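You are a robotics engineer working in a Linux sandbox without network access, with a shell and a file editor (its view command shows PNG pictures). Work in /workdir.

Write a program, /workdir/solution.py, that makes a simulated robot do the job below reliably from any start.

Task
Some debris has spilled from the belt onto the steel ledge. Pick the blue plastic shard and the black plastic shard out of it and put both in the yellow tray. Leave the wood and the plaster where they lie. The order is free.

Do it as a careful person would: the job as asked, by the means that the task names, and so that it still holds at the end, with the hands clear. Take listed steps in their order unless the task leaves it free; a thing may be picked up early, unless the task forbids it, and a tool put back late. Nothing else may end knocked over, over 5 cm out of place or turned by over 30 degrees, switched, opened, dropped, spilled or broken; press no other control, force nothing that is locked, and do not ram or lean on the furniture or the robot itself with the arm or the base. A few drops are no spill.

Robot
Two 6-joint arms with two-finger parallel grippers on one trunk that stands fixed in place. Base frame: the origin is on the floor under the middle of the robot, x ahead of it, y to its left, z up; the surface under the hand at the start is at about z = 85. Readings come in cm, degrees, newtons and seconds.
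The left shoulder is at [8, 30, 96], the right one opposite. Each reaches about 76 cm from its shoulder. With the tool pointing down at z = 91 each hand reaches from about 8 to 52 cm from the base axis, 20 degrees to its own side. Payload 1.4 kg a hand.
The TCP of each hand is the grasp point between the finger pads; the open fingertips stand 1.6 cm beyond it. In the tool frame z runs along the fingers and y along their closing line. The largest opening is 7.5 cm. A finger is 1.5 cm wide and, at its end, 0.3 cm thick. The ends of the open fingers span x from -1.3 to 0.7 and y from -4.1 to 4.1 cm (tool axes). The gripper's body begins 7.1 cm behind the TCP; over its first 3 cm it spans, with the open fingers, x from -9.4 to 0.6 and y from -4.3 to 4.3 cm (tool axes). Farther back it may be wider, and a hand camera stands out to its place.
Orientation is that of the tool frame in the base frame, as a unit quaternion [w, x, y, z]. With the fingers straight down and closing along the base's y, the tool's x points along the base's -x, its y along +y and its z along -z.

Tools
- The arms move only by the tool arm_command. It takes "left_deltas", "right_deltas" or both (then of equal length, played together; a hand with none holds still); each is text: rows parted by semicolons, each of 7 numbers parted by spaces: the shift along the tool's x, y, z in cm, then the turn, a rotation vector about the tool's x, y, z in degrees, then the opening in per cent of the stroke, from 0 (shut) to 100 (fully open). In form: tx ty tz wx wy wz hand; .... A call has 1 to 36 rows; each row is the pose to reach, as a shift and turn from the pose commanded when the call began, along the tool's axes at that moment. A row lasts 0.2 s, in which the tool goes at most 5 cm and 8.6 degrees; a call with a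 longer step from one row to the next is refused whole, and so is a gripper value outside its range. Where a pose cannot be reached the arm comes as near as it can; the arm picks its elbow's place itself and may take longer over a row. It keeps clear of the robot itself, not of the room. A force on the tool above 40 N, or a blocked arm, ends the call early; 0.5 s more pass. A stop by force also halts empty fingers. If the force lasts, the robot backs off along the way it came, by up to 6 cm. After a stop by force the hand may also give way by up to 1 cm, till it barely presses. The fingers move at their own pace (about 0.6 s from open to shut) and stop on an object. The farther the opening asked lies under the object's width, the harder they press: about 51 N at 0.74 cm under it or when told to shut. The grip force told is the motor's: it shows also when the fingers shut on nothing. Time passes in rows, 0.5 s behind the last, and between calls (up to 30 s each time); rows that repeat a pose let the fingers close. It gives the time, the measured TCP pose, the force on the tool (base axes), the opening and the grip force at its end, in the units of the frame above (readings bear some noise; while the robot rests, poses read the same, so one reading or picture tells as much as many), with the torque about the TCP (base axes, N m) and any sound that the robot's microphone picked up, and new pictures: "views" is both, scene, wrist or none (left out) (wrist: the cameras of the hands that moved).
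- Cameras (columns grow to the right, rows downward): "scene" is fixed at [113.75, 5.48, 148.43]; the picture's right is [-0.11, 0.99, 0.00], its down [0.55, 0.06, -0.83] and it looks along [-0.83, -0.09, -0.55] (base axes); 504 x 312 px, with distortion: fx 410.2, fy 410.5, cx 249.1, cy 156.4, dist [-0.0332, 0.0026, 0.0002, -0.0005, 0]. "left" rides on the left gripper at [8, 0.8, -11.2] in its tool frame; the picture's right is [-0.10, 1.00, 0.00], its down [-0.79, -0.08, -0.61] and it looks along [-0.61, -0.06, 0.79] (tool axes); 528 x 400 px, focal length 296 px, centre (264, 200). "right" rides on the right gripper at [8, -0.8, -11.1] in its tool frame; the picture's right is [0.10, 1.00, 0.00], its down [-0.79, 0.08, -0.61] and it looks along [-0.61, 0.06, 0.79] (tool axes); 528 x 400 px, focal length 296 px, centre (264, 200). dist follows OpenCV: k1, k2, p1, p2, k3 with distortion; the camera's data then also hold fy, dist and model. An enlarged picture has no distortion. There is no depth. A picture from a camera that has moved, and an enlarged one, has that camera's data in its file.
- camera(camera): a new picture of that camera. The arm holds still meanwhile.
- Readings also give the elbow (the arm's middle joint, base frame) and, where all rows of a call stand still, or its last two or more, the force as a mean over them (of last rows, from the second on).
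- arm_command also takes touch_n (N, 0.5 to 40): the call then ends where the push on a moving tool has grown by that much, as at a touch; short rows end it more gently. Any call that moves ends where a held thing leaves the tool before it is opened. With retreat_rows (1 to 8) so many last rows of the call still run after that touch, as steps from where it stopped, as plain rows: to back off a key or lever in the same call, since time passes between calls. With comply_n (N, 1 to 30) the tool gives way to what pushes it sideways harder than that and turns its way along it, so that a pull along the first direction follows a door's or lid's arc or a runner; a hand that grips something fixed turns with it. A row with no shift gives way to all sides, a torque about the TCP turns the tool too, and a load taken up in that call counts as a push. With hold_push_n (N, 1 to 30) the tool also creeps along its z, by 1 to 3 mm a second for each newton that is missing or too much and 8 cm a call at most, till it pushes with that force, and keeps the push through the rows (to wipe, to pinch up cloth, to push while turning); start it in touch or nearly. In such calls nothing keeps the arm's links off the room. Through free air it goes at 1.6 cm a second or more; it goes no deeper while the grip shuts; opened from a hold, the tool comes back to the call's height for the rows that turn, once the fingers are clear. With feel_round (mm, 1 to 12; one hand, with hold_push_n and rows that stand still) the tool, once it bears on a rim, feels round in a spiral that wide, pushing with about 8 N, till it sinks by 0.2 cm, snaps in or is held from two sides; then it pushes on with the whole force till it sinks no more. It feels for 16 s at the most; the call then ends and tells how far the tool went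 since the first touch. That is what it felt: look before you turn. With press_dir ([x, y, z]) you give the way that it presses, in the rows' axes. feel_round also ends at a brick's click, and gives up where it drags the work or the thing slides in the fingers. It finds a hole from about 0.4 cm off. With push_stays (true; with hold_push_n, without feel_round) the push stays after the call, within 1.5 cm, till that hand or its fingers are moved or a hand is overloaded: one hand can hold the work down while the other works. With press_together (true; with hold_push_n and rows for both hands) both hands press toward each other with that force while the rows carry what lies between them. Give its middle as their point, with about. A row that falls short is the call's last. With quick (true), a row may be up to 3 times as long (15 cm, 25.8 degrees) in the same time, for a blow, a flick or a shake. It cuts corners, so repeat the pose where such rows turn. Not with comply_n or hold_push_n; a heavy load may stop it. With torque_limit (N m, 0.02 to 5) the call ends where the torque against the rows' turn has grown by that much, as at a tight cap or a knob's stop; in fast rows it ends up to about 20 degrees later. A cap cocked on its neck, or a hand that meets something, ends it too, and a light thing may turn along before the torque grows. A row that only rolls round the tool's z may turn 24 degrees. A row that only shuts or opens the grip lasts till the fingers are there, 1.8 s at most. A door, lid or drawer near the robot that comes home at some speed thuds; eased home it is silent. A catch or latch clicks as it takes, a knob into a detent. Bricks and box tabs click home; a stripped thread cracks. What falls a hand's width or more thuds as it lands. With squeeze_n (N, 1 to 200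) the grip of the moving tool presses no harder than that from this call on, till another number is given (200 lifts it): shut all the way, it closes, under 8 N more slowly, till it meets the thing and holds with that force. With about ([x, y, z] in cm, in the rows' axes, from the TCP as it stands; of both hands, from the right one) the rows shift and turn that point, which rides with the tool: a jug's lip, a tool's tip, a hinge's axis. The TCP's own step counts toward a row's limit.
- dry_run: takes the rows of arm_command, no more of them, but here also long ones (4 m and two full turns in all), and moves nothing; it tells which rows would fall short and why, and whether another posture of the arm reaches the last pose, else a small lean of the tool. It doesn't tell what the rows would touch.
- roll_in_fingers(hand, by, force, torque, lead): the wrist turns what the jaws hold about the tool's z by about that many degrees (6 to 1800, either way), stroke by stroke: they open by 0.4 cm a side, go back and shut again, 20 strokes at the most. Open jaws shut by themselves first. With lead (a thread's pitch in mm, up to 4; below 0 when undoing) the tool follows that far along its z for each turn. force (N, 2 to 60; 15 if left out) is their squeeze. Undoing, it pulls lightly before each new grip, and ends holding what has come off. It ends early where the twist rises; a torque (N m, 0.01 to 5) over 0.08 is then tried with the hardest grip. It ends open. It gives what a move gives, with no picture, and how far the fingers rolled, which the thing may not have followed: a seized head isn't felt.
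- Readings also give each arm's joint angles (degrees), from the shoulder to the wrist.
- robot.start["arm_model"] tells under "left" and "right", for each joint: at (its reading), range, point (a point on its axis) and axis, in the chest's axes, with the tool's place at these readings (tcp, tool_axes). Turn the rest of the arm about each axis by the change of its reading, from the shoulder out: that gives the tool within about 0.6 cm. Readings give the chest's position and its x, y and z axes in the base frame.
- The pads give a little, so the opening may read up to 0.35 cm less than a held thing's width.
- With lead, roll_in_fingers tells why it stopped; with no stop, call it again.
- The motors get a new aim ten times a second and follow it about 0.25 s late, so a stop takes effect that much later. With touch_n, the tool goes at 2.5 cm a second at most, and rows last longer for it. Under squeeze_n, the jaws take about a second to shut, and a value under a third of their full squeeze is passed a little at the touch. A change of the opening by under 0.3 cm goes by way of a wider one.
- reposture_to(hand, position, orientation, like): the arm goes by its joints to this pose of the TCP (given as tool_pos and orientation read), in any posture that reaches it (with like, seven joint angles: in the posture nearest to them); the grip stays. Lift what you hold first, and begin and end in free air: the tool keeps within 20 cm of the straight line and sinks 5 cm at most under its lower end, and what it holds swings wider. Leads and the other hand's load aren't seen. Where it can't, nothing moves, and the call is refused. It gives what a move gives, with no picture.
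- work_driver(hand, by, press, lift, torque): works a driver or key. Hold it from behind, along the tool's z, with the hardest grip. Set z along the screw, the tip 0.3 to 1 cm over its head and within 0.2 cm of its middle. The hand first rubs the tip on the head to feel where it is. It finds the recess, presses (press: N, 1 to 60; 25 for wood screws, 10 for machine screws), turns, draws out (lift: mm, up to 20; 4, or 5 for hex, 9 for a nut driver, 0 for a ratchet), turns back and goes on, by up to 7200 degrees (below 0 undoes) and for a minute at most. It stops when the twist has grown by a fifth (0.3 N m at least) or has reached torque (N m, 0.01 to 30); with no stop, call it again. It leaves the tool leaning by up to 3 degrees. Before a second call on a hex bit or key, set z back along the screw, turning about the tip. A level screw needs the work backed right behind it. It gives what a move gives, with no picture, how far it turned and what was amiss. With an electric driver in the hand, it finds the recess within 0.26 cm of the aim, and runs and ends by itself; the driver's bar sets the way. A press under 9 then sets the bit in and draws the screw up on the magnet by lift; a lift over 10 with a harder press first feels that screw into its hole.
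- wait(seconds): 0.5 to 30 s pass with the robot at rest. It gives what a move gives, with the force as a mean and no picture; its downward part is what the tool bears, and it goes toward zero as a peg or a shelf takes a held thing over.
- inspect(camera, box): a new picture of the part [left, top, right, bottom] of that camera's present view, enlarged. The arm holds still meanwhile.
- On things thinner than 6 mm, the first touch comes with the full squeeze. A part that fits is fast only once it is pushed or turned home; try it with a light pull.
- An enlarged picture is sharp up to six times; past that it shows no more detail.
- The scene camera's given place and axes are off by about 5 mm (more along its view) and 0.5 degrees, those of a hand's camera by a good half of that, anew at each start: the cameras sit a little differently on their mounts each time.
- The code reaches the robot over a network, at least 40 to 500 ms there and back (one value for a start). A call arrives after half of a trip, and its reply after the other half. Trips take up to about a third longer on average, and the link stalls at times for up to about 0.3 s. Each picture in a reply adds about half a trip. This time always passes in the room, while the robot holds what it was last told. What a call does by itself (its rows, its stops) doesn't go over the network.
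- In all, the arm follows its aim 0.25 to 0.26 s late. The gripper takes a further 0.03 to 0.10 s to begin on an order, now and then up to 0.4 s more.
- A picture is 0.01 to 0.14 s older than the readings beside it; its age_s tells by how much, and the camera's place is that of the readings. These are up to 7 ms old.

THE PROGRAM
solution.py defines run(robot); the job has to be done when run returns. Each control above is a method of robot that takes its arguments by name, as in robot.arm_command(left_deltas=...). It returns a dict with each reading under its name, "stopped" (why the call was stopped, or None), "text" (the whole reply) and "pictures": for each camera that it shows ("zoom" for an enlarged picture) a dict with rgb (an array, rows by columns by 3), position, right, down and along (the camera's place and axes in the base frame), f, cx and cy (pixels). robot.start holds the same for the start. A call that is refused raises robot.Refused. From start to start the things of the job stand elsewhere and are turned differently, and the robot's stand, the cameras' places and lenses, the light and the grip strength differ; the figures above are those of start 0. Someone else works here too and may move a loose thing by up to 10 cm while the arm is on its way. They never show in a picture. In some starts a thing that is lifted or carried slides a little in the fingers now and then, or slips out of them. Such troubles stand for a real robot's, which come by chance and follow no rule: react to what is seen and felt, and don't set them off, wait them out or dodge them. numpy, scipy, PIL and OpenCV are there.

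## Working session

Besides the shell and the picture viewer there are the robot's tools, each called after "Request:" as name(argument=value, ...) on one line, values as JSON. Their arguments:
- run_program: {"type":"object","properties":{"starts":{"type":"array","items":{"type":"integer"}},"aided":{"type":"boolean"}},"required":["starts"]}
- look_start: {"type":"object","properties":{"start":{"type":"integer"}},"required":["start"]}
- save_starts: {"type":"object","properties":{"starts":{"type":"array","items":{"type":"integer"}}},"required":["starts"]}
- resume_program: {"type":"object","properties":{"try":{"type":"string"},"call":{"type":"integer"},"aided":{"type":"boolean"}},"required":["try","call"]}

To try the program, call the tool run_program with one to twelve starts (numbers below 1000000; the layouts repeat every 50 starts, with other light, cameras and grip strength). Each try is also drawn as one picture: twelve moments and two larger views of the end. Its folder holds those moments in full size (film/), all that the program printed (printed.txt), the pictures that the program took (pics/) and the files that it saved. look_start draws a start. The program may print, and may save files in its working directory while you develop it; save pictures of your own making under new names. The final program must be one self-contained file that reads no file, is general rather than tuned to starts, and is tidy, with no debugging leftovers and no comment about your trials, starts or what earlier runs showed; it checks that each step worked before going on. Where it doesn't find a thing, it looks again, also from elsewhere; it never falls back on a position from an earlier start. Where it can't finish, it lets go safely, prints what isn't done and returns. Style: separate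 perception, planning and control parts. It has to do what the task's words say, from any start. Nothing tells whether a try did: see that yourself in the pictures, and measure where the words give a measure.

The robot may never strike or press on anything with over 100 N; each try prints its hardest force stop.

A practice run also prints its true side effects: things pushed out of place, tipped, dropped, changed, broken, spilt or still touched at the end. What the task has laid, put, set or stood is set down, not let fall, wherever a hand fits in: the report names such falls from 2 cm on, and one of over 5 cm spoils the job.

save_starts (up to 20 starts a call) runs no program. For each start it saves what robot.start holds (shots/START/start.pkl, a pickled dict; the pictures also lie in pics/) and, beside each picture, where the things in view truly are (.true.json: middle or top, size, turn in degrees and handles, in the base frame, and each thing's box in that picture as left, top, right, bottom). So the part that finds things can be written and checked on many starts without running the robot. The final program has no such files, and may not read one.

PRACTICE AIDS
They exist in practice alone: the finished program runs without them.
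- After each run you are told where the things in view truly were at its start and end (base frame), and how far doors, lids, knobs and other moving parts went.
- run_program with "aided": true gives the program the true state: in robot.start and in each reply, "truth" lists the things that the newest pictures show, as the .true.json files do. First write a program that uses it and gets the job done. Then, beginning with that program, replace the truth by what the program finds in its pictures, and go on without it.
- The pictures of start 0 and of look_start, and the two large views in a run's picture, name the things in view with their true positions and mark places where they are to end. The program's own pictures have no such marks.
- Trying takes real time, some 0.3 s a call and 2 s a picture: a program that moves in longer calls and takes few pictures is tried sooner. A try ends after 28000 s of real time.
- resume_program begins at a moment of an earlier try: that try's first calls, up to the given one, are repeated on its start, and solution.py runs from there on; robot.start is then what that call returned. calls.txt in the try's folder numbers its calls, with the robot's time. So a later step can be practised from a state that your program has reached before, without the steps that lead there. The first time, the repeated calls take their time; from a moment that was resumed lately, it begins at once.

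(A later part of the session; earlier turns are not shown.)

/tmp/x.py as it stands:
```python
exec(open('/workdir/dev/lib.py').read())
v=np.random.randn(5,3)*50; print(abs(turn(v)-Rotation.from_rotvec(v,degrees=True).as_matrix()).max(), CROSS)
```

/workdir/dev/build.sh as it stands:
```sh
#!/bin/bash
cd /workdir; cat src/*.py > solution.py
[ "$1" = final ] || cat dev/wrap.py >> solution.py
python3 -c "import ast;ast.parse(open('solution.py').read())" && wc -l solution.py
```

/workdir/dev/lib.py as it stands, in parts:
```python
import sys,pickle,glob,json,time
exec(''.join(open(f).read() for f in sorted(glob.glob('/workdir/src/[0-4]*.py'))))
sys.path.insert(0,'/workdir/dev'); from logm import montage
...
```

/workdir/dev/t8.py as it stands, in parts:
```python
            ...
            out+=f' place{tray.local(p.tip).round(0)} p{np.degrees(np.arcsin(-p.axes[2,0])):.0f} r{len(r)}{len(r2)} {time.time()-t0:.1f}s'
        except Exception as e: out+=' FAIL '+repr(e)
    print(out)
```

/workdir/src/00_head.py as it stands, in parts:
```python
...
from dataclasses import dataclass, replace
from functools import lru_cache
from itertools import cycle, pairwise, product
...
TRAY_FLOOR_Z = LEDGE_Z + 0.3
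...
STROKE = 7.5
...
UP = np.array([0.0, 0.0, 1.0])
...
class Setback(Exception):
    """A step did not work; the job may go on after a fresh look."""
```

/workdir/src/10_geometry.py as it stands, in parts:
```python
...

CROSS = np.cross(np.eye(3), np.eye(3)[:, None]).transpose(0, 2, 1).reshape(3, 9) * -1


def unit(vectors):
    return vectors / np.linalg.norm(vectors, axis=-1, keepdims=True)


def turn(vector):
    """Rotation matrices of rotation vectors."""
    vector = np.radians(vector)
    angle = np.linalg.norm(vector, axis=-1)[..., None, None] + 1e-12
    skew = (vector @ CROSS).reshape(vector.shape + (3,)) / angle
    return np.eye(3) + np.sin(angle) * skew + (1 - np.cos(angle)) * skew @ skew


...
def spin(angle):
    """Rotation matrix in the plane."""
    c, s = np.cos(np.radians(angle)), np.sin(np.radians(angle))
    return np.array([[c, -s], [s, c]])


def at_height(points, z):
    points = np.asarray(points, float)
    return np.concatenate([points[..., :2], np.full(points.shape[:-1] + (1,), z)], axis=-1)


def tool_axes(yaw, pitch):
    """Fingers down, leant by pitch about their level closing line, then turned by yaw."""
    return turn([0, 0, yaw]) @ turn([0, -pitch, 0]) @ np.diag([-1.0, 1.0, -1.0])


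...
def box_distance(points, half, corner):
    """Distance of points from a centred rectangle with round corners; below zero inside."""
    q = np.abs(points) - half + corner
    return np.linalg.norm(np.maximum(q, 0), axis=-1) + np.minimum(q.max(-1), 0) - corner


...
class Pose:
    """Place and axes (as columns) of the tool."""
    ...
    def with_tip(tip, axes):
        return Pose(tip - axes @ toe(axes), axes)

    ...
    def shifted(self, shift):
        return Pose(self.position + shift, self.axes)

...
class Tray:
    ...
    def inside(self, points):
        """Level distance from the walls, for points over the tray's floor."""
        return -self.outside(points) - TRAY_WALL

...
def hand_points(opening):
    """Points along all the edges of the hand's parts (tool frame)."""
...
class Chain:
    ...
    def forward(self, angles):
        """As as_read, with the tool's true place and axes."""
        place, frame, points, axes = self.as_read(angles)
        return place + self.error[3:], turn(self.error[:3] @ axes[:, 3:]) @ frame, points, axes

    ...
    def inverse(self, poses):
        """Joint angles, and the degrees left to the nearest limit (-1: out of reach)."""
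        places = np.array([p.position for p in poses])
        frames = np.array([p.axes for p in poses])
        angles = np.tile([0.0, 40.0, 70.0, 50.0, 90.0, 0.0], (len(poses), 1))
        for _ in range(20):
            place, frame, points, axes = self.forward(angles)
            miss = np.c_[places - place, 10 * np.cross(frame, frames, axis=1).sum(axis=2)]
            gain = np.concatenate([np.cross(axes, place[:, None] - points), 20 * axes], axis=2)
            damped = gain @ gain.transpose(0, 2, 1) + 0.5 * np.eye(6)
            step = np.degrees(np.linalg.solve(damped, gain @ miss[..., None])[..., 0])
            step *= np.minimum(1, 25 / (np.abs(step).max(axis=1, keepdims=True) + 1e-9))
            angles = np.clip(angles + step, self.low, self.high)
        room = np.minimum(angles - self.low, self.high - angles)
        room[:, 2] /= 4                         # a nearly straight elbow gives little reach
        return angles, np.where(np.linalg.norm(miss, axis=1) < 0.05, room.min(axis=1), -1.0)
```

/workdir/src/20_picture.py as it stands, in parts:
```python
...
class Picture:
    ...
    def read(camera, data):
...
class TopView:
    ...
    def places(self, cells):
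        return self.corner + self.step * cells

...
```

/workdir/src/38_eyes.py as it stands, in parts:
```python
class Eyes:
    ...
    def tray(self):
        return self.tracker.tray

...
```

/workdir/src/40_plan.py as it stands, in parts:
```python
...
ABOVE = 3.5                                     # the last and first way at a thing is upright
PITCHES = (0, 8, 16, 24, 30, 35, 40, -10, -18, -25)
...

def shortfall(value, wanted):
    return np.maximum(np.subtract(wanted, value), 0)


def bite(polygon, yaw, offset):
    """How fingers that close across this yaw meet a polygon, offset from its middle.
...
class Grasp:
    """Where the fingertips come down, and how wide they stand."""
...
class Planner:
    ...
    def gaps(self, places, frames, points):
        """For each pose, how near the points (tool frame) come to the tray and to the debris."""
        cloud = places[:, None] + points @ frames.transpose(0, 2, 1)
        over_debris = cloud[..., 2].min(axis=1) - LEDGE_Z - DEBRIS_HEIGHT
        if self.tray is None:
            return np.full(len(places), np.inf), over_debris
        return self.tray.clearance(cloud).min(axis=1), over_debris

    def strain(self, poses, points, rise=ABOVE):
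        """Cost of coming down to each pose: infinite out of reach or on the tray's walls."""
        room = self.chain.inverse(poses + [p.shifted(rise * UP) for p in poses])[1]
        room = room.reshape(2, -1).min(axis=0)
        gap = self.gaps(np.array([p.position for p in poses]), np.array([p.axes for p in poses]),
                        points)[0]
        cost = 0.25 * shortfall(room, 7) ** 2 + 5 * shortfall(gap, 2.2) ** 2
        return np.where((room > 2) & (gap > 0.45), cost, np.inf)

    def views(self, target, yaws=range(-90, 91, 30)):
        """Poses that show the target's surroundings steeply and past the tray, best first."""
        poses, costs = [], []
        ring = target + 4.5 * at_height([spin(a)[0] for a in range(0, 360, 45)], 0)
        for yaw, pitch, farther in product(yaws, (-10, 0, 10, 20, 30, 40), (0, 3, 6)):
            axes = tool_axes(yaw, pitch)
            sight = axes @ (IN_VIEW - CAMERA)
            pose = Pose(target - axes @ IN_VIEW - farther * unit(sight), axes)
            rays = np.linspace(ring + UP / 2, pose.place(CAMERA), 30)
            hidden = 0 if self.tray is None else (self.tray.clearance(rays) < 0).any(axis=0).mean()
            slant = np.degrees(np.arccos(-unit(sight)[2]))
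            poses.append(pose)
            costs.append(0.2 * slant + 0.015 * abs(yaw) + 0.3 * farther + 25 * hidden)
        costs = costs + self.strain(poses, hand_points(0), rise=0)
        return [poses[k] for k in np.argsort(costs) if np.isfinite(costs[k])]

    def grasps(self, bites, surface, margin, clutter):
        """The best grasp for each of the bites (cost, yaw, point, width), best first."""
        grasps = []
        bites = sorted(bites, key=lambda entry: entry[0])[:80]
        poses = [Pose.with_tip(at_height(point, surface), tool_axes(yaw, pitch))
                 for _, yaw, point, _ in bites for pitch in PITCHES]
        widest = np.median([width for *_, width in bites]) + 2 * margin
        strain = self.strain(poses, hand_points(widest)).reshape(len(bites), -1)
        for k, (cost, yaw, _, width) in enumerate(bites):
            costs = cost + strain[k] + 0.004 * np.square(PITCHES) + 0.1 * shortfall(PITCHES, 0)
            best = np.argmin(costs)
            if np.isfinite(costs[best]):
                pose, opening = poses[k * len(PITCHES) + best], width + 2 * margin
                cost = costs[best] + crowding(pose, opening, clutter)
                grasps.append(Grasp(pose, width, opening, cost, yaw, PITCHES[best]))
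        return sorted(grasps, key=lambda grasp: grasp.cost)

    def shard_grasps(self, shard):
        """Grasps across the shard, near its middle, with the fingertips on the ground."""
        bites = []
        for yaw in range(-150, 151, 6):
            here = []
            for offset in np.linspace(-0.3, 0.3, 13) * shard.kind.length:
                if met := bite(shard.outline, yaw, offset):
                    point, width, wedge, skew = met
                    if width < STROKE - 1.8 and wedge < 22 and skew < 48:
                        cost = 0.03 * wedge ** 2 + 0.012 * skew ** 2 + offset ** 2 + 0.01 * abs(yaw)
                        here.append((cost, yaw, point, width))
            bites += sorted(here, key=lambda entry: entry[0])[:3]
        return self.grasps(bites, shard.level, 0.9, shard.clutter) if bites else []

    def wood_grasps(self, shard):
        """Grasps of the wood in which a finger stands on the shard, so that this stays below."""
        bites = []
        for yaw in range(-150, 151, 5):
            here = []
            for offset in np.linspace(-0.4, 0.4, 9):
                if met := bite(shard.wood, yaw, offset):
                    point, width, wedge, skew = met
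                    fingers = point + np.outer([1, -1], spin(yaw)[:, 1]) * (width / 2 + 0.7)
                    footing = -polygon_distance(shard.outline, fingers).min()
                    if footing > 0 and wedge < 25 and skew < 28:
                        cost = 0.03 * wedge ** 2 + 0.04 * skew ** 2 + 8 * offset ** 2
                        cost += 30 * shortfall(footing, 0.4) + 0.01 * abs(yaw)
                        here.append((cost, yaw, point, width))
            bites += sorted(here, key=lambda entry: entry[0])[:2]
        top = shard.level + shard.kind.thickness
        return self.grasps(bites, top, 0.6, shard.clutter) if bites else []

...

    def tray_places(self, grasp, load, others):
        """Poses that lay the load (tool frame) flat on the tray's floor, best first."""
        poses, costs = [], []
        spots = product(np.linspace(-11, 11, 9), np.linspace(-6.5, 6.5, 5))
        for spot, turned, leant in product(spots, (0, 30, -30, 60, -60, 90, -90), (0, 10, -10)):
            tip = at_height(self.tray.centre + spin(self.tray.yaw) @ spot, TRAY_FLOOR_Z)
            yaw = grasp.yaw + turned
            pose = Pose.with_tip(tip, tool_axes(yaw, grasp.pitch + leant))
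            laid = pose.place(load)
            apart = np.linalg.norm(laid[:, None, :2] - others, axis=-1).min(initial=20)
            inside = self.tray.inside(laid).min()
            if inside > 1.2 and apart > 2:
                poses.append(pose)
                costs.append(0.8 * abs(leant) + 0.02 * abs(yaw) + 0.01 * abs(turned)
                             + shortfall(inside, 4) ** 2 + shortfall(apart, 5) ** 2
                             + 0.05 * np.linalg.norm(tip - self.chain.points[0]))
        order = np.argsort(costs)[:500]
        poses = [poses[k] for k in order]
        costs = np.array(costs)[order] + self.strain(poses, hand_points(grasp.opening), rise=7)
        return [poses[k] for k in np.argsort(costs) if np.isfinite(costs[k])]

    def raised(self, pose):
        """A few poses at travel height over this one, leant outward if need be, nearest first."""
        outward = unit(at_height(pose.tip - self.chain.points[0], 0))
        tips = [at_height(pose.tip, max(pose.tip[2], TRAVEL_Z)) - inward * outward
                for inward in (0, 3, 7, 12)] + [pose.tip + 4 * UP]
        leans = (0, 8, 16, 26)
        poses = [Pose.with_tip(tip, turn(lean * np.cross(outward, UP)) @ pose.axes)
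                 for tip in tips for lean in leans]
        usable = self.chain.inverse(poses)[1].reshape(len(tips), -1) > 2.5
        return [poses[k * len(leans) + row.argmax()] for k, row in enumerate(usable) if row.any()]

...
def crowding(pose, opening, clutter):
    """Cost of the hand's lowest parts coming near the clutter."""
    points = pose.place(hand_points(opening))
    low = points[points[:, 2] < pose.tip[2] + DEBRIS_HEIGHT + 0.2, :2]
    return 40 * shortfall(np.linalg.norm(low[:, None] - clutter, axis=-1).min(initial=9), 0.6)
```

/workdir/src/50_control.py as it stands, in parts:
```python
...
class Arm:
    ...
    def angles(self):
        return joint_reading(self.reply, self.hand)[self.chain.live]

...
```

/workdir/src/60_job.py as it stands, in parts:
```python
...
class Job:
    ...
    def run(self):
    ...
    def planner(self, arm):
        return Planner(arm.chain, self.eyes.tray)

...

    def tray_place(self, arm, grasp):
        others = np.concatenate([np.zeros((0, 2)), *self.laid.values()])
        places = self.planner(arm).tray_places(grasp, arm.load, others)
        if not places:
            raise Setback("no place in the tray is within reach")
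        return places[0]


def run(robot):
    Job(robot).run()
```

```bash
cd /workdir && python3 - <<'EOF'
def sub(f,a,b):
    f='/workdir/src/'+f
    s=open(f).read(); assert a in s,(f,a); open(f,'w').write(s.replace(a,b))
sub('10_geometry.py','''CROSS = np.cross(np.eye(3), np.eye(3)[:, None]).transpose(0, 2, 1).reshape(3, 9) * -1


''','')
sub('10_geometry.py','(vector @ CROSS).reshape(vector.shape + (3,)) / angle','np.cross(np.eye(3), vector[..., None, :]) / angle')
sub('10_geometry.py','''        return angles, np.where(np.linalg.norm(miss, axis=1) < 0.05, room.min(axis=1), -1.0)''','''        reached = (np.linalg.norm(miss, axis=1) < 0.05) & ((frame * frames).sum(axis=(1, 2)) > 2)
        return angles, np.where(reached, room.min(axis=1), -1.0)''')
EOF
sed -i 's/, CROSS//' /tmp/x.py; python3 /tmp/x.py
sed -i "s/except Exception as e: out+=' FAIL '+repr(e)/except Exception as e: import traceback; out+=' FAIL '+traceback.format_exc()[-330:]/" dev/t8.py
python3 -m cProfile -s tottime dev/t8.py 1 14 15 18 | head -60
```

```text
3.2507330161024584e-13
 1 || black [45.7, -26.7] -47 esc2 view0 grasp y-48 p0 c0 gap18.2 r2 FAIL ack (most recent call last):
  File "dev/t8.py", line 24, in <module>
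    load=g.pose.local(at_height(sh.outline,85)); p=pl.tray_places(g,load,np.zeros((0,2)))[0]; pts=np.r_[hand_points(g.width),load]
                                                   ~~~~~~~~~~~~~~~~~~~~~~~~~~~~~~~~~~~~~~^^^
IndexError: list index out of range
 || blue [45.3, 30.6] -178 esc3 view0 wood y20 p0 c0 a2.4 r2 grasp y6 p0 c1 gap2.4 r2 place[6. 0.] p-0 r32 8.7s
14 || black [44.6, -10.7] 116 esc2 view0 grasp y-66 p0 c1 gap3.6 r2 FAIL ack (most recent call last):
  File "dev/t8.py", line 24, in <module>
    load=g.pose.local(at_height(sh.outline,85)); p=pl.tray_places(g,load,np.zeros((0,2)))[0]; pts=np.r_[hand_points(g.width),load]
                                                   ~~~~~~~~~~~~~~~~~~~~~~~~~~~~~~~~~~~~~~^^^
IndexError: list index out of range
 || blue [52.4, 38.9] 139 esc2 view20 wood y-25 p8 c1 a2.4 r2 grasp y-42 p8 c1 gap2.9 r2 place[-8. -3.] p8 r32 10.0s
15 || black [58.1, -16.8] 3 esc2 view20 grasp y0 p24 c2 gap10.4 r2 FAIL ack (most recent call last):
  File "dev/t8.py", line 24, in <module>
    load=g.pose.local(at_height(sh.outline,85)); p=pl.tray_places(g,load,np.zeros((0,2)))[0]; pts=np.r_[hand_points(g.width),load]
                                                   ~~~~~~~~~~~~~~~~~~~~~~~~~~~~~~~~~~~~~~^^^
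IndexError: list index out of range
 || blue [56.6, 34.9] 35 esc3 view20 wood y-25 p35 c9 a3.0 r2 FAIL Traceback (most recent call last):
  File "dev/t8.py", line 21, in <module>
    g=pl.shard_grasps(sh)[0]; r=pl.route(q,g.pose.shifted(ABOVE*UP),hand_points(g.opening),park)
      ~~~~~~~~~~~~~~~~~~~^^^
IndexError: list index out of range

18 || black [67.3, -26.9] 135 esc2 view30 grasp y36 p40 c15 gap0.7 r3 place[-6.  0.] p40 r32 5.8s || blue [49.2, 18.3] -93 esc2 view10 wood y100 p0 c3 a2.8 r3 grasp y90 p0 c2 gap3.6 r4 FAIL ack (most recent call last):
  File "dev/t8.py", line 24, in <module>
    load=g.pose.local(at_height(sh.outline,85)); p=pl.tray_places(g,load,np.zeros((0,2)))[0]; pts=np.r_[hand_points(g.width),load]
                                                   ~~~~~~~~~~~~~~~~~~~~~~~~~~~~~~~~~~~~~~^^^
IndexError: list index out of range

         9967540 function calls (9951137 primitive calls) in 52.006 seconds

   Ordered by: internal time

   ncalls  tottime  percall  cumtime  percall filename:lineno(function)
   228053    5.420    0.000    5.420    0.000 {method 'reduce' of 'numpy.ufunc' objects}
    52104    4.518    0.000   15.569    0.000 <string>:56(turn)
    57964    4.192    0.000    9.784    0.000 numeric.py:1556(cross)
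     2450    3.337    0.001   10.774    0.004 <string>:240(as_read)
   136117    2.414    0.000    4.784    0.000 _linalg.py:2623(norm)
    68527    2.145    0.000    3.530    0.000 function_base.py:26(linspace)
   359365    2.056    0.000    2.983    0.000 numeric.py:1420(normalize_axis_tuple)
     7398    2.022    0.000    6.619    0.001 <string>:113(box_distance)
      783    1.968    0.003    9.625    0.012 <string>:168(clearance)
       63    1.699    0.027   11.455    0.182 <string>:845(gaps)
      120    1.481    0.012   16.030    0.134 <string>:263(inverse)
     7401    1.475    0.000    1.619    0.000 <string>:153(local)
   174745    1.416    0.000    4.938    0.000 numeric.py:1482(moveaxis)
     7500    1.047    0.000    3.505    0.000 <string>:803(bite)
     2400    0.840    0.000    1.018    0.000 _linalg.py:382(solve)
   109066    0.782    0.000    1.051    0.000 _twodim_base_impl.py:176(eye)
      414    0.614    0.001    5.376    0.013 <string>:209(hand_points)
      414    0.469    0.001    0.469    0.001 {method 'sort' of 'numpy.ndarray' objects}
    30690    0.462    0.000    0.565    0.000 <string>:68(spin)
   187062    0.459    0.000    0.459    0.000 {method 'astype' of 'numpy.ndarray' objects}
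     9875    0.404    0.000    0.557    0.000 numeric.py:1219(roll)
   631512    0.390    0.000    0.477    0.000 {built-in method builtins.isinstance}
    23071    0.356    0.000    0.356    0.000 _methods.py:98(_clip)
        7    0.351    0.050    8.801    1.257 <string>:945(tray_places)
     4900    0.349    0.000    0.365    0.000 shape_base.py:380(stack)
    24640    0.342    0.000    0.385    0.000 _function_base_impl.py:1391(diff)
```

```bash
cd /workdir && python3 - <<'EOF'
def sub(f,a,b):
    f='/workdir/src/'+f
    s=open(f).read(); assert a in s,(f,a); open(f,'w').write(s.replace(a,b))
def between(f,a,b,new):
    f='/workdir/src/'+f
    s=open(f).read(); i=s.index(a); j=s.index(b,i); open(f,'w').write(s[:i]+new+s[j:])
sub('10_geometry.py','''    q = np.abs(points) - half + corner
    return np.linalg.norm(np.maximum(q, 0), axis=-1) + np.minimum(q.max(-1), 0) - corner''','''    x, y = np.moveaxis(np.abs(points) - half + corner, -1, 0)
    return np.hypot(np.maximum(x, 0), np.maximum(y, 0)) + np.minimum(np.maximum(x, y), 0) - corner''')
sub('10_geometry.py','''def tool_axes(yaw''','''@lru_cache(maxsize=None)
def tool_axes(yaw''')
between('10_geometry.py','''        for _ in range(20):
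            place, frame, points, axes = self.forward(angles)''','''        room = np.minimum(angles''','''        busy = np.arange(len(poses))
        for _ in range(16):
            place, frame, points, axes = self.forward(angles[busy])
            miss = np.c_[places[busy] - place, 10 * np.cross(frame, frames[busy], axis=1).sum(2)]
            gain = np.concatenate([np.cross(axes, place[:, None] - points), 20 * axes], axis=2)
            damped = gain @ gain.transpose(0, 2, 1) + 0.5 * np.eye(6)
            step = np.degrees(np.linalg.solve(damped, gain @ miss[..., None])[..., 0])
            step *= np.minimum(1, 30 / (np.abs(step).max(axis=1, keepdims=True) + 1e-9))
            angles[busy] = np.clip(angles[busy] + step, self.low, self.high)
            busy = busy[np.linalg.norm(miss, axis=1) > 0.2]
            if not len(busy):
                break
        place, frame, _, _ = self.forward(angles)
        miss = np.linalg.norm(places - place, axis=1) + 10 * np.abs(frames - frame).max(axis=(1, 2))
''')
sub('10_geometry.py','''        reached = (np.linalg.norm(miss, axis=1) < 0.05) & ((frame * frames).sum(axis=(1, 2)) > 2)
        return angles, np.where(reached, room.min(axis=1), -1.0)''','''        return angles, np.where(miss < 0.06, room.min(axis=1), -1.0)''')
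between('40_plan.py','    def strain(','    def views','''    def strain(self, poses, points, rise=ABOVE):
        """Cost of coming down to each pose: infinite out of reach or on the tray's walls."""
        gap = self.gaps(np.array([p.position for p in poses]), np.array([p.axes for p in poses]),
                        points)[0]
        room = np.where(gap > 0.45, np.inf, -1)
        for height in {rise, 0}:
            if len(left := np.flatnonzero(room > 2)):
                reach = self.chain.inverse([poses[k].shifted(height * UP) for k in left])[1]
                room[left] = np.minimum(room[left], reach)
        cost = 0.25 * shortfall(room, 7) ** 2 + 5 * shortfall(gap, 2.2) ** 2
        return np.where(room > 2, cost, np.inf)

''')
between('40_plan.py','    def grasps(','    def shard_grasps','''    def grasps(self, bites, surface, margin, clutter, pitch_costs=0):
        """The best grasp for each of the bites (cost, yaw, point, width), best first."""
        grasps = []
        for cost, yaw, point, width in sorted(bites, key=lambda entry: entry[0]):
            if len(grasps) > 5 and cost > min(grasp.cost for grasp in grasps):
                break
            opening = round(width + 2 * margin, 1)
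            poses = [Pose.with_tip(at_height(point, surface), tool_axes(yaw, pitch))
                     for pitch in PITCHES]
            costs = cost + self.strain(poses, hand_points(opening)) + pitch_costs
            costs += 0.004 * np.square(PITCHES) + 0.1 * shortfall(PITCHES, 0)
            best = np.argmin(costs)
            if np.isfinite(costs[best]):
                cost = costs[best] + crowding(poses[best], opening, clutter)
                grasps.append(Grasp(poses[best], width, opening, cost, yaw, PITCHES[best]))
        return sorted(grasps, key=lambda grasp: grasp.cost)

''')
sub('40_plan.py','''            for offset in np.linspace(-0.3, 0.3, 13) * shard.kind.length:''','''            for offset in np.linspace(-0.35, 0.35, 11) * shard.kind.length:''')
between('40_plan.py','''            here = []
            for offset in np.linspace(-0.35''','''    def wood_grasps''','''            for offset in np.linspace(-0.35, 0.35, 11) * shard.kind.length:
                if met := bite(shard.outline, yaw, offset):
                    point, width, wedge, skew = met
                    if width < STROKE - 1.8 and wedge < 22 and skew < 45:
                        cost = 0.03 * wedge ** 2 + 0.012 * skew ** 2 + offset ** 2 + 0.01 * abs(yaw)
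                        bites.append((cost, yaw, point, width))
        pitches = np.array([pitch for _, pitch, _ in self.tray_spots] or PITCHES)
        relean = np.abs(pitches - np.array(PITCHES)[:, None]).min(axis=1)
        return self.grasps(bites, shard.level, 0.9, shard.clutter, 0.5 * relean)

''')
sub('40_plan.py','''        return self.grasps(bites, top, 0.6, shard.clutter) if bites else []''','''        return self.grasps(bites, top, 0.6, shard.clutter)''')
between('40_plan.py','    def tray_places','    def raised','''    @cached_property
    def tray_spots(self):
        """Poses with the fingertips on the tray's floor, each with its cost and pitch."""
        tips = [at_height(self.tray.centre + spin(self.tray.yaw) @ spot, TRAY_FLOOR_Z)
                for spot in product(np.linspace(-10, 10, 6), np.linspace(-5.5, 5.5, 4))]
        spots = []
        for tip, turned, pitch in product(tips, (0, 25, -25, 55, -55), (-10, 0, 8, 16, 24, 32, 40)):
            x, y, _ = tip - self.chain.points[0]
            pose = Pose.with_tip(tip, tool_axes(round(np.degrees(np.arctan2(y, x))) + turned, pitch))
            spots.append((0.02 * abs(turned) + 0.05 * np.hypot(x, y), pitch, pose))
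        strain = self.strain([pose for *_, pose in spots], hand_points(4.0), rise=7)
        return [(cost + more, *rest) for (cost, *rest), more in zip(spots, strain) if more < 4]

    def tray_place(self, grasp, load, others):
        """The best pose that lays the load (tool frame) in the tray, apart from the others."""
        def total(spot):
            cost, pitch, pose = spot
            laid = pose.place(load)
            apart = np.linalg.norm(laid[:, None, :2] - others, axis=-1).min(initial=20)
            return (cost + 0.5 * abs(pitch - grasp.pitch) + shortfall(apart, 5) ** 2
                    + 2 * shortfall(self.tray.inside(laid).min(), 3.5) ** 2)

        if not self.tray_spots:
            raise Setback("no place in the tray is within reach")
        return min(self.tray_spots, key=total)[2]

''')
sub('00_head.py','import lru_cache','import cached_property, lru_cache')
between('60_job.py','''    def tray_place(''','''def run(robot)''','''    def tray_place(self, arm, grasp):
        others = np.concatenate([np.zeros((0, 2)), *self.laid.values()])
        return self.planner(arm).tray_place(grasp, arm.load, others)


''')
s=open('/workdir/dev/t8.py').read().replace('p=pl.tray_places(g,load,np.zeros((0,2)))[0]','p=pl.tray_place(g,load,np.zeros((0,2)))').replace('[-330:]','[-60:]')
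open('/workdir/dev/t8.py','w').write(s)
EOF
(python3 dev/t8.py 0 1 2 3 4 5 6 7 8 9 > /tmp/a.txt & python3 dev/t8.py 10 11 12 13 14 15 16 17 18 19 > /tmp/b.txt; wait; cat /tmp/a.txt /tmp/b.txt)
```

```text
 0 || black [61.4, -23.4] -145 esc2 view30 grasp y30 p24 c3 gap3.9 r2 place[2. 2.] p24 r32 6.6s || blue [49.5, 23.1] -48 esc2 view10 wood y75 p0 c5 a3.6 r2 grasp y-48 p30 c7 gap1.8 r2 place[-6. -2.] p32 r32 6.8s
 1 || black [45.7, -26.7] -47 esc2 view0 grasp y-48 p16 c2 gap16.3 r2 place[6. 6.] p16 r32 3.3s || blue [45.3, 30.6] -178 esc3 view0 wood y20 p0 c0 a2.4 r2 grasp y12 p0 c1 gap2.3 r3 place[ 6. -2.] p-0 r32 3.4s
 2 || black [49.0, -21.5] 156 esc2 view10 grasp y-24 p8 c0 gap6.3 r2 place[-6.  6.] p8 r32 2.3s || blue [51.7, 30.7] 7 esc2 view10 wood y25 p8 c1 a3.4 r2 grasp y6 p8 c2 gap1.8 r2 place[6. 2.] p8 r32 3.8s
 3 || black [38.9, -25.1] 131 esc2 view10 grasp y-48 p0 c0 gap5.9 r2 place[10.  2.] p-0 r32 2.0s || blue [41.8, 24.4] 103 esc2 view10 wood y-60 p0 c1 a2.4 r2 grasp y102 p0 c2 gap3.9 r2 place[ 6. -2.] p-0 r32 3.2s
 4 || black [47.8, -20.5] -120 esc2 view10 grasp y-42 p8 c2 gap2.2 r2 place[ 6. -6.] p8 r32 3.4s || blue [49.1, 27.1] 99 esc2 view10 wood y115 p0 c1 a2.4 r2 grasp y108 p0 c2 gap3.6 r3 place[-6. -2.] p8 r32 3.1s
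 5 || black [39.3, -19.5] 159 esc2 view10 grasp y-18 p0 c0 gap3.8 r2 place[10. -5.] p-0 r32 2.4s || blue [56.7, 29.9] -150 esc2 view20 wood y50 p8 c4 a2.4 r2 grasp y12 p16 c6 gap2.5 r2 place[6. 2.] p16 r32 7.3s
 6 || blue [40.7, 34.0] 167 esc2 view10 wood y5 p0 c0 a2.4 r2 grasp y-6 p8 c1 gap6.8 r2 place[6. 2.] p8 r32 3.8s
 7 || black [38.4, -17.9] -85 esc2 view10 grasp y-84 p0 c1 gap3.6 r2 place[-10.   6.] p-0 r32 2.3s || blue [53.1, 31.5] 31 esc2 view20 wood y45 p16 c4 a3.0 r2 grasp y30 p8 c1 gap3.6 r2 place[6. 2.] p8 r32 4.0s
 8 || black [48.8, -22.7] -28 esc2 view10 grasp y-18 p16 c4 gap1.7 r2 place[ 2. -6.] p16 r32 6.0s || blue [46.8, 24.1] -43 esc2 view0 wood y-25 p24 c3 a3.0 r2 grasp y-42 p24 c4 gap2.1 r3 place[-6. -6.] p24 r32 4.1s
 9 || black [51.6, -31.2] -81 esc2 view10 grasp y-78 p0 c1 gap3.8 r2 place[ 6. -6.] p-0 r32 2.5s || blue [54.1, 19.4] 45 esc2 view20 wood y-15 p16 c4 a3.0 r2 grasp y54 p8 c7 gap2.0 r2 place[-6. -5.] p8 r32 9.5s
10 || black [44.5, -21.9] 64 esc2 view0 grasp y-12 p0 c2 gap2.9 r2 place[10. -6.] p-0 r32 3.9s || blue [60.4, 26.7] -62 esc2 view30 wood y-45 p30 c4 a2.4 r2 grasp y-54 p30 c6 gap3.8 r2 place[2. 2.] p32 r32 8.9s
11 || black [45.1, -31.8] -32 esc3 view0 grasp y-30 p0 c0 gap3.2 r2 place[ 6. -6.] p-0 r32 2.3s || blue [42.8, 24.5] 56 esc2 view10 wood y75 p0 c1 a2.4 r2 grasp y66 p8 c1 gap4.7 r2 place[-6. -5.] p8 r32 3.2s
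12 || black [59.8, -34.9] -136 esc2 view20 grasp y42 p24 c3 gap12.3 r2 place[-6.  6.] p24 r32 5.9s || blue [54.4, 21.4] -167 esc2 view20 wood y65 p0 c10 a2.4 r3 grasp y-6 p24 c26 gap0.5 r3 place[-2. -2.] p32 r33 11.2s
13 || black [54.4, -15.8] 180 esc2 view20 grasp y0 p16 c1 gap7.0 r2 place[ 6. -6.] p16 r32 3.3s || blue [53.9, 36.5] -52 esc2 view20 wood y-35 p16 c2 a3.6 r2 grasp y-42 p8 c2 gap1.9 r2 place[-6. -2.] p8 r32 4.0s
14 || black [44.6, -10.7] 116 esc2 view0 grasp y-72 p16 c3 gap2.1 r2 place[ 6. -6.] p16 r32 4.4s || blue [52.4, 38.9] 139 esc2 view20 wood y-25 p8 c1 a2.4 r2 grasp y-30 p8 c1 gap4.1 r2 place[-6. -2.] p8 r32 3.7s
15 || black [58.1, -16.8] 3 esc2 view20 grasp y0 p24 c2 gap10.4 r2 FAIL in tray_place
Setback: no place in the tray is within reach
 || blue [56.6, 34.9] 35 esc3 view20 wood y-25 p35 c9 a2.6 r2 grasp y72 p24 c25 gap0.9 r4 place[ 2. -2.] p24 r32 11.6s
16 || black [56.6, -21.0] 135 esc2 view20 grasp y42 p24 c5 gap1.8 r2 place[ 6. -6.] p24 r32 8.1s || blue [64.3, 29.0] 88 esc2 view30 wood y30 p35 c12 a2.8 r2 grasp y-30 p35 c15 gap5.7 r2 place[2. 2.] p32 r32 14.0s
17 || black [47.6, -36.5] 23 esc2 view10 grasp y24 p8 c1 gap10.7 r2 place[10. -2.] p8 r32 2.2s || blue [48.8, 27.6] -177 esc2 view10 wood y20 p0 c0 a2.4 r2 grasp y12 p8 c1 gap4.1 r2 place[-6. -5.] p8 r32 3.0s
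18 || black [67.3, -26.9] 135 esc2 view30 grasp y36 p40 c26 gap0.7 r3 place[-6.  2.] p40 r32 12.0s || blue [49.2, 18.3] -93 esc2 view10 wood y100 p0 c3 a2.8 r3 grasp y-90 p24 c5 gap1.8 r3 place[-6. -6.] p24 r32 4.8s
19 || black [49.2, -15.6] -116 esc2 view10 grasp y66 p16 c2 gap6.3 r2 place[6. 6.] p16 r32 2.8s || blue [46.3, 30.0] -81 esc2 view0 wood y115 p0 c2 a3.0 r3 grasp y108 p0 c2 gap3.6 r3 place[ 6. -2.] p-0 r32 2.9s
```

```bash
cd /workdir && cat > dev/ed.py <<'EOF'
def sub(f,a,b):
    f='/workdir/src/'+f
    s=open(f).read(); assert s.count(a)==1,(f,s.count(a),a); open(f,'w').write(s.replace(a,b))
def between(f,a,b,new):
    f='/workdir/src/'+f
    s=open(f).read(); i=s.index(a); j=s.index(b,i) if b else len(s); open(f,'w').write(s[:i]+new+s[j:])
EOF
python3 - <<'EOF'
exec(open('/workdir/dev/ed.py').read())
between('40_plan.py','    @cached_property','    def tray_place(','''    @cached_property
    def tray_spots(self):
        """Poses with the fingertips on the tray's floor, each with its cost and pitch.

        A far tray calls for the hand to be turned aside and leant outward.
        """
        tips = [at_height(self.tray.centre + spin(self.tray.yaw) @ spot, TRAY_FLOOR_Z)
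                for spot in product(np.linspace(-11, 11, 7), np.linspace(-6.5, 6.5, 4))]
        usable = []
        for turns, leans in (((0, 30, -30, 60, -60), (0,)), ((70, -70, 100, -100), (0, 10, 20))):
            spots = []
            for tip, turned, lean, pitch in product(tips, turns, leans, (-10, 0, 8, 16, 24, 32, 40)):
                outward = at_height(tip - self.chain.points[0], 0)
                yaw = round(np.degrees(np.arctan2(outward[1], outward[0]))) + turned
                pose = Pose.with_tip(tip, leant(tool_axes(yaw, pitch), outward, lean))
                cost = 0.02 * abs(turned) + 0.3 * lean + 0.05 * np.linalg.norm(outward)
                spots.append((cost, pitch, pose))
            strain = self.strain([pose for *_, pose in spots], hand_points(4.0))
            usable += [(cost + more, *rest) for (cost, *rest), more in zip(spots, strain) if more < 4]
            if len(usable) > 40:
                break
        return usable

''')
sub('40_plan.py','''def shortfall(''','''def leant(axes, direction, angle):
    """Tool axes leant so that fingers that pointed down point toward this level direction."""
    return turn(angle * np.cross(unit(direction), UP)) @ axes if angle else axes


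def shortfall(''')
sub('40_plan.py','''Pose.with_tip(tip, turn(lean * np.cross(outward, UP)) @ pose.axes)
                 for tip''','''Pose.with_tip(tip, leant(pose.axes, outward, lean)) for tip''')
EOF
python3 dev/t8.py 15 1; dev/build.sh
```

```text
15 || black [58.1, -16.8] 3 esc2 view20 grasp y0 p24 c2 gap10.4 r2 FAIL in tray_place
Setback: no place in the tray is within reach
 || blue [56.6, 34.9] 35 esc3 view20 wood y-25 p35 c9 a2.6 r2 grasp y72 p24 c25 gap0.9 r4 place[0. 2.] p24 r32 12.4s
 1 || black [45.7, -26.7] -47 esc2 view0 grasp y-48 p0 c0 gap18.2 r2 place[ 7. -2.] p-2 r32 4.1s || blue [45.3, 30.6] -178 esc3 view0 wood y20 p0 c0 a2.4 r2 grasp y12 p0 c1 gap2.3 r3 place[ 7. -2.] p-0 r32 3.8s
1419 solution.py
```

Request:
run_program(starts=[2], aided=true)

```text
start 2: the program ran to its end; ended at 395 s after 156 calls; force stops 0; side effects: none; picture: runs/007_start2/film.png
truly, at the start (base frame, cm): plastic shard middle [51.7, 30.7, 85.1], turned 7.0 degrees; plastic tray middle [44.9, 7.4, 88.7], turned 92.0 degrees; plastic shard middle [49.0, -21.5, 85.4], turned 156.0 degrees; chipboard chip middle [40.0, -20.8, 85.4], turned -90.0 degrees; pine stick middle [39.0, 46.0, 85.4], turned -50.0 degrees; plywood chip middle [54.0, -23.9, 85.6], turned -90.0 degrees; weathered splinter middle [72.0, -29.3, 86.5], turned -117.0 degrees; chipboard chip middle [69.8, -43.8, 86.8], turned -130.0 degrees; pine splinter middle [72.6, -40.5, 86.8], turned -103.0 degrees; pine splinter middle [53.8, 30.6, 85.5], turned 0.0 degrees; weathered splinter middle [70.7, -47.1, 89.2], turned -127.0 degrees; chipboard piece middle [74.7, -28.3, 85.6], turned -66.0 degrees; pine splinter middle [75.8, -30.5, 86.5], turned -127.0 degrees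; weathered offcut middle [76.5, -39.5, 85.7], turned -154.0 degrees; pine block middle [76.7, -40.3, 88.6], turned -114.0 degrees; weathered offcut middle [73.9, -11.8, 85.7], turned -136.0 degrees
truly, at the end (base frame, cm): plastic shard middle [42.5, 15.1, 85.5], turned -22.0 degrees; plastic tray middle [44.8, 7.4, 88.7], turned 92.0 degrees; plastic shard middle [42.9, -3.5, 85.8], turned -71.0 degrees; pine stick middle [39.0, 46.0, 85.4], turned -50.0 degrees; small plasterboard piece middle [54.0, 49.0, 85.4], turned -90.0 degrees; pine splinter middle [55.4, 33.3, 85.2], turned -16.0 degrees; chipboard chip middle [40.0, -20.8, 85.4], turned -90.0 degrees; plywood chip middle [54.0, -23.9, 85.6], turned -90.0 degrees; weathered splinter middle [70.7, -47.1, 89.2], turned -127.0 degrees; chipboard chip middle [69.8, -43.8, 86.8], turned -130.0 degrees; pine splinter middle [70.7, 32.8, 85.3], turned -48.0 degrees; pine splinter middle [69.9, 55.7, 85.2], turned -90.0 degrees; pine splinter middle [72.6, -40.5, 86.8], turned -103.0 degrees
black shard: a pose is out of reach
black shard: a pose is out of reach
black shard: a pose is out of reach
black shard: a pose is out of reach
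blue shard: a pose is out of reach
blue shard: a pose is out of reach
blue shard: a pose is out of reach
blue shard: a pose is out of reach
black shard: a pose is out of reach
black shard: a pose is out of reach
black shard: a pose is out of reach
black shard: a pose is out of reach
blue shard: a pose is out of reach
blue shard: a pose is out of reach
blue shard: a pose is out of reach
blue shard: a pose is out of reach
black shard: a pose is out of reach
black shard: a pose is out of reach
black shard: it is not to be seen
black shard: a pose is out of reach
black shard: a pose is out of reach
not done: the black shard was not seen in the tray
the blue shard lies in the tray
```

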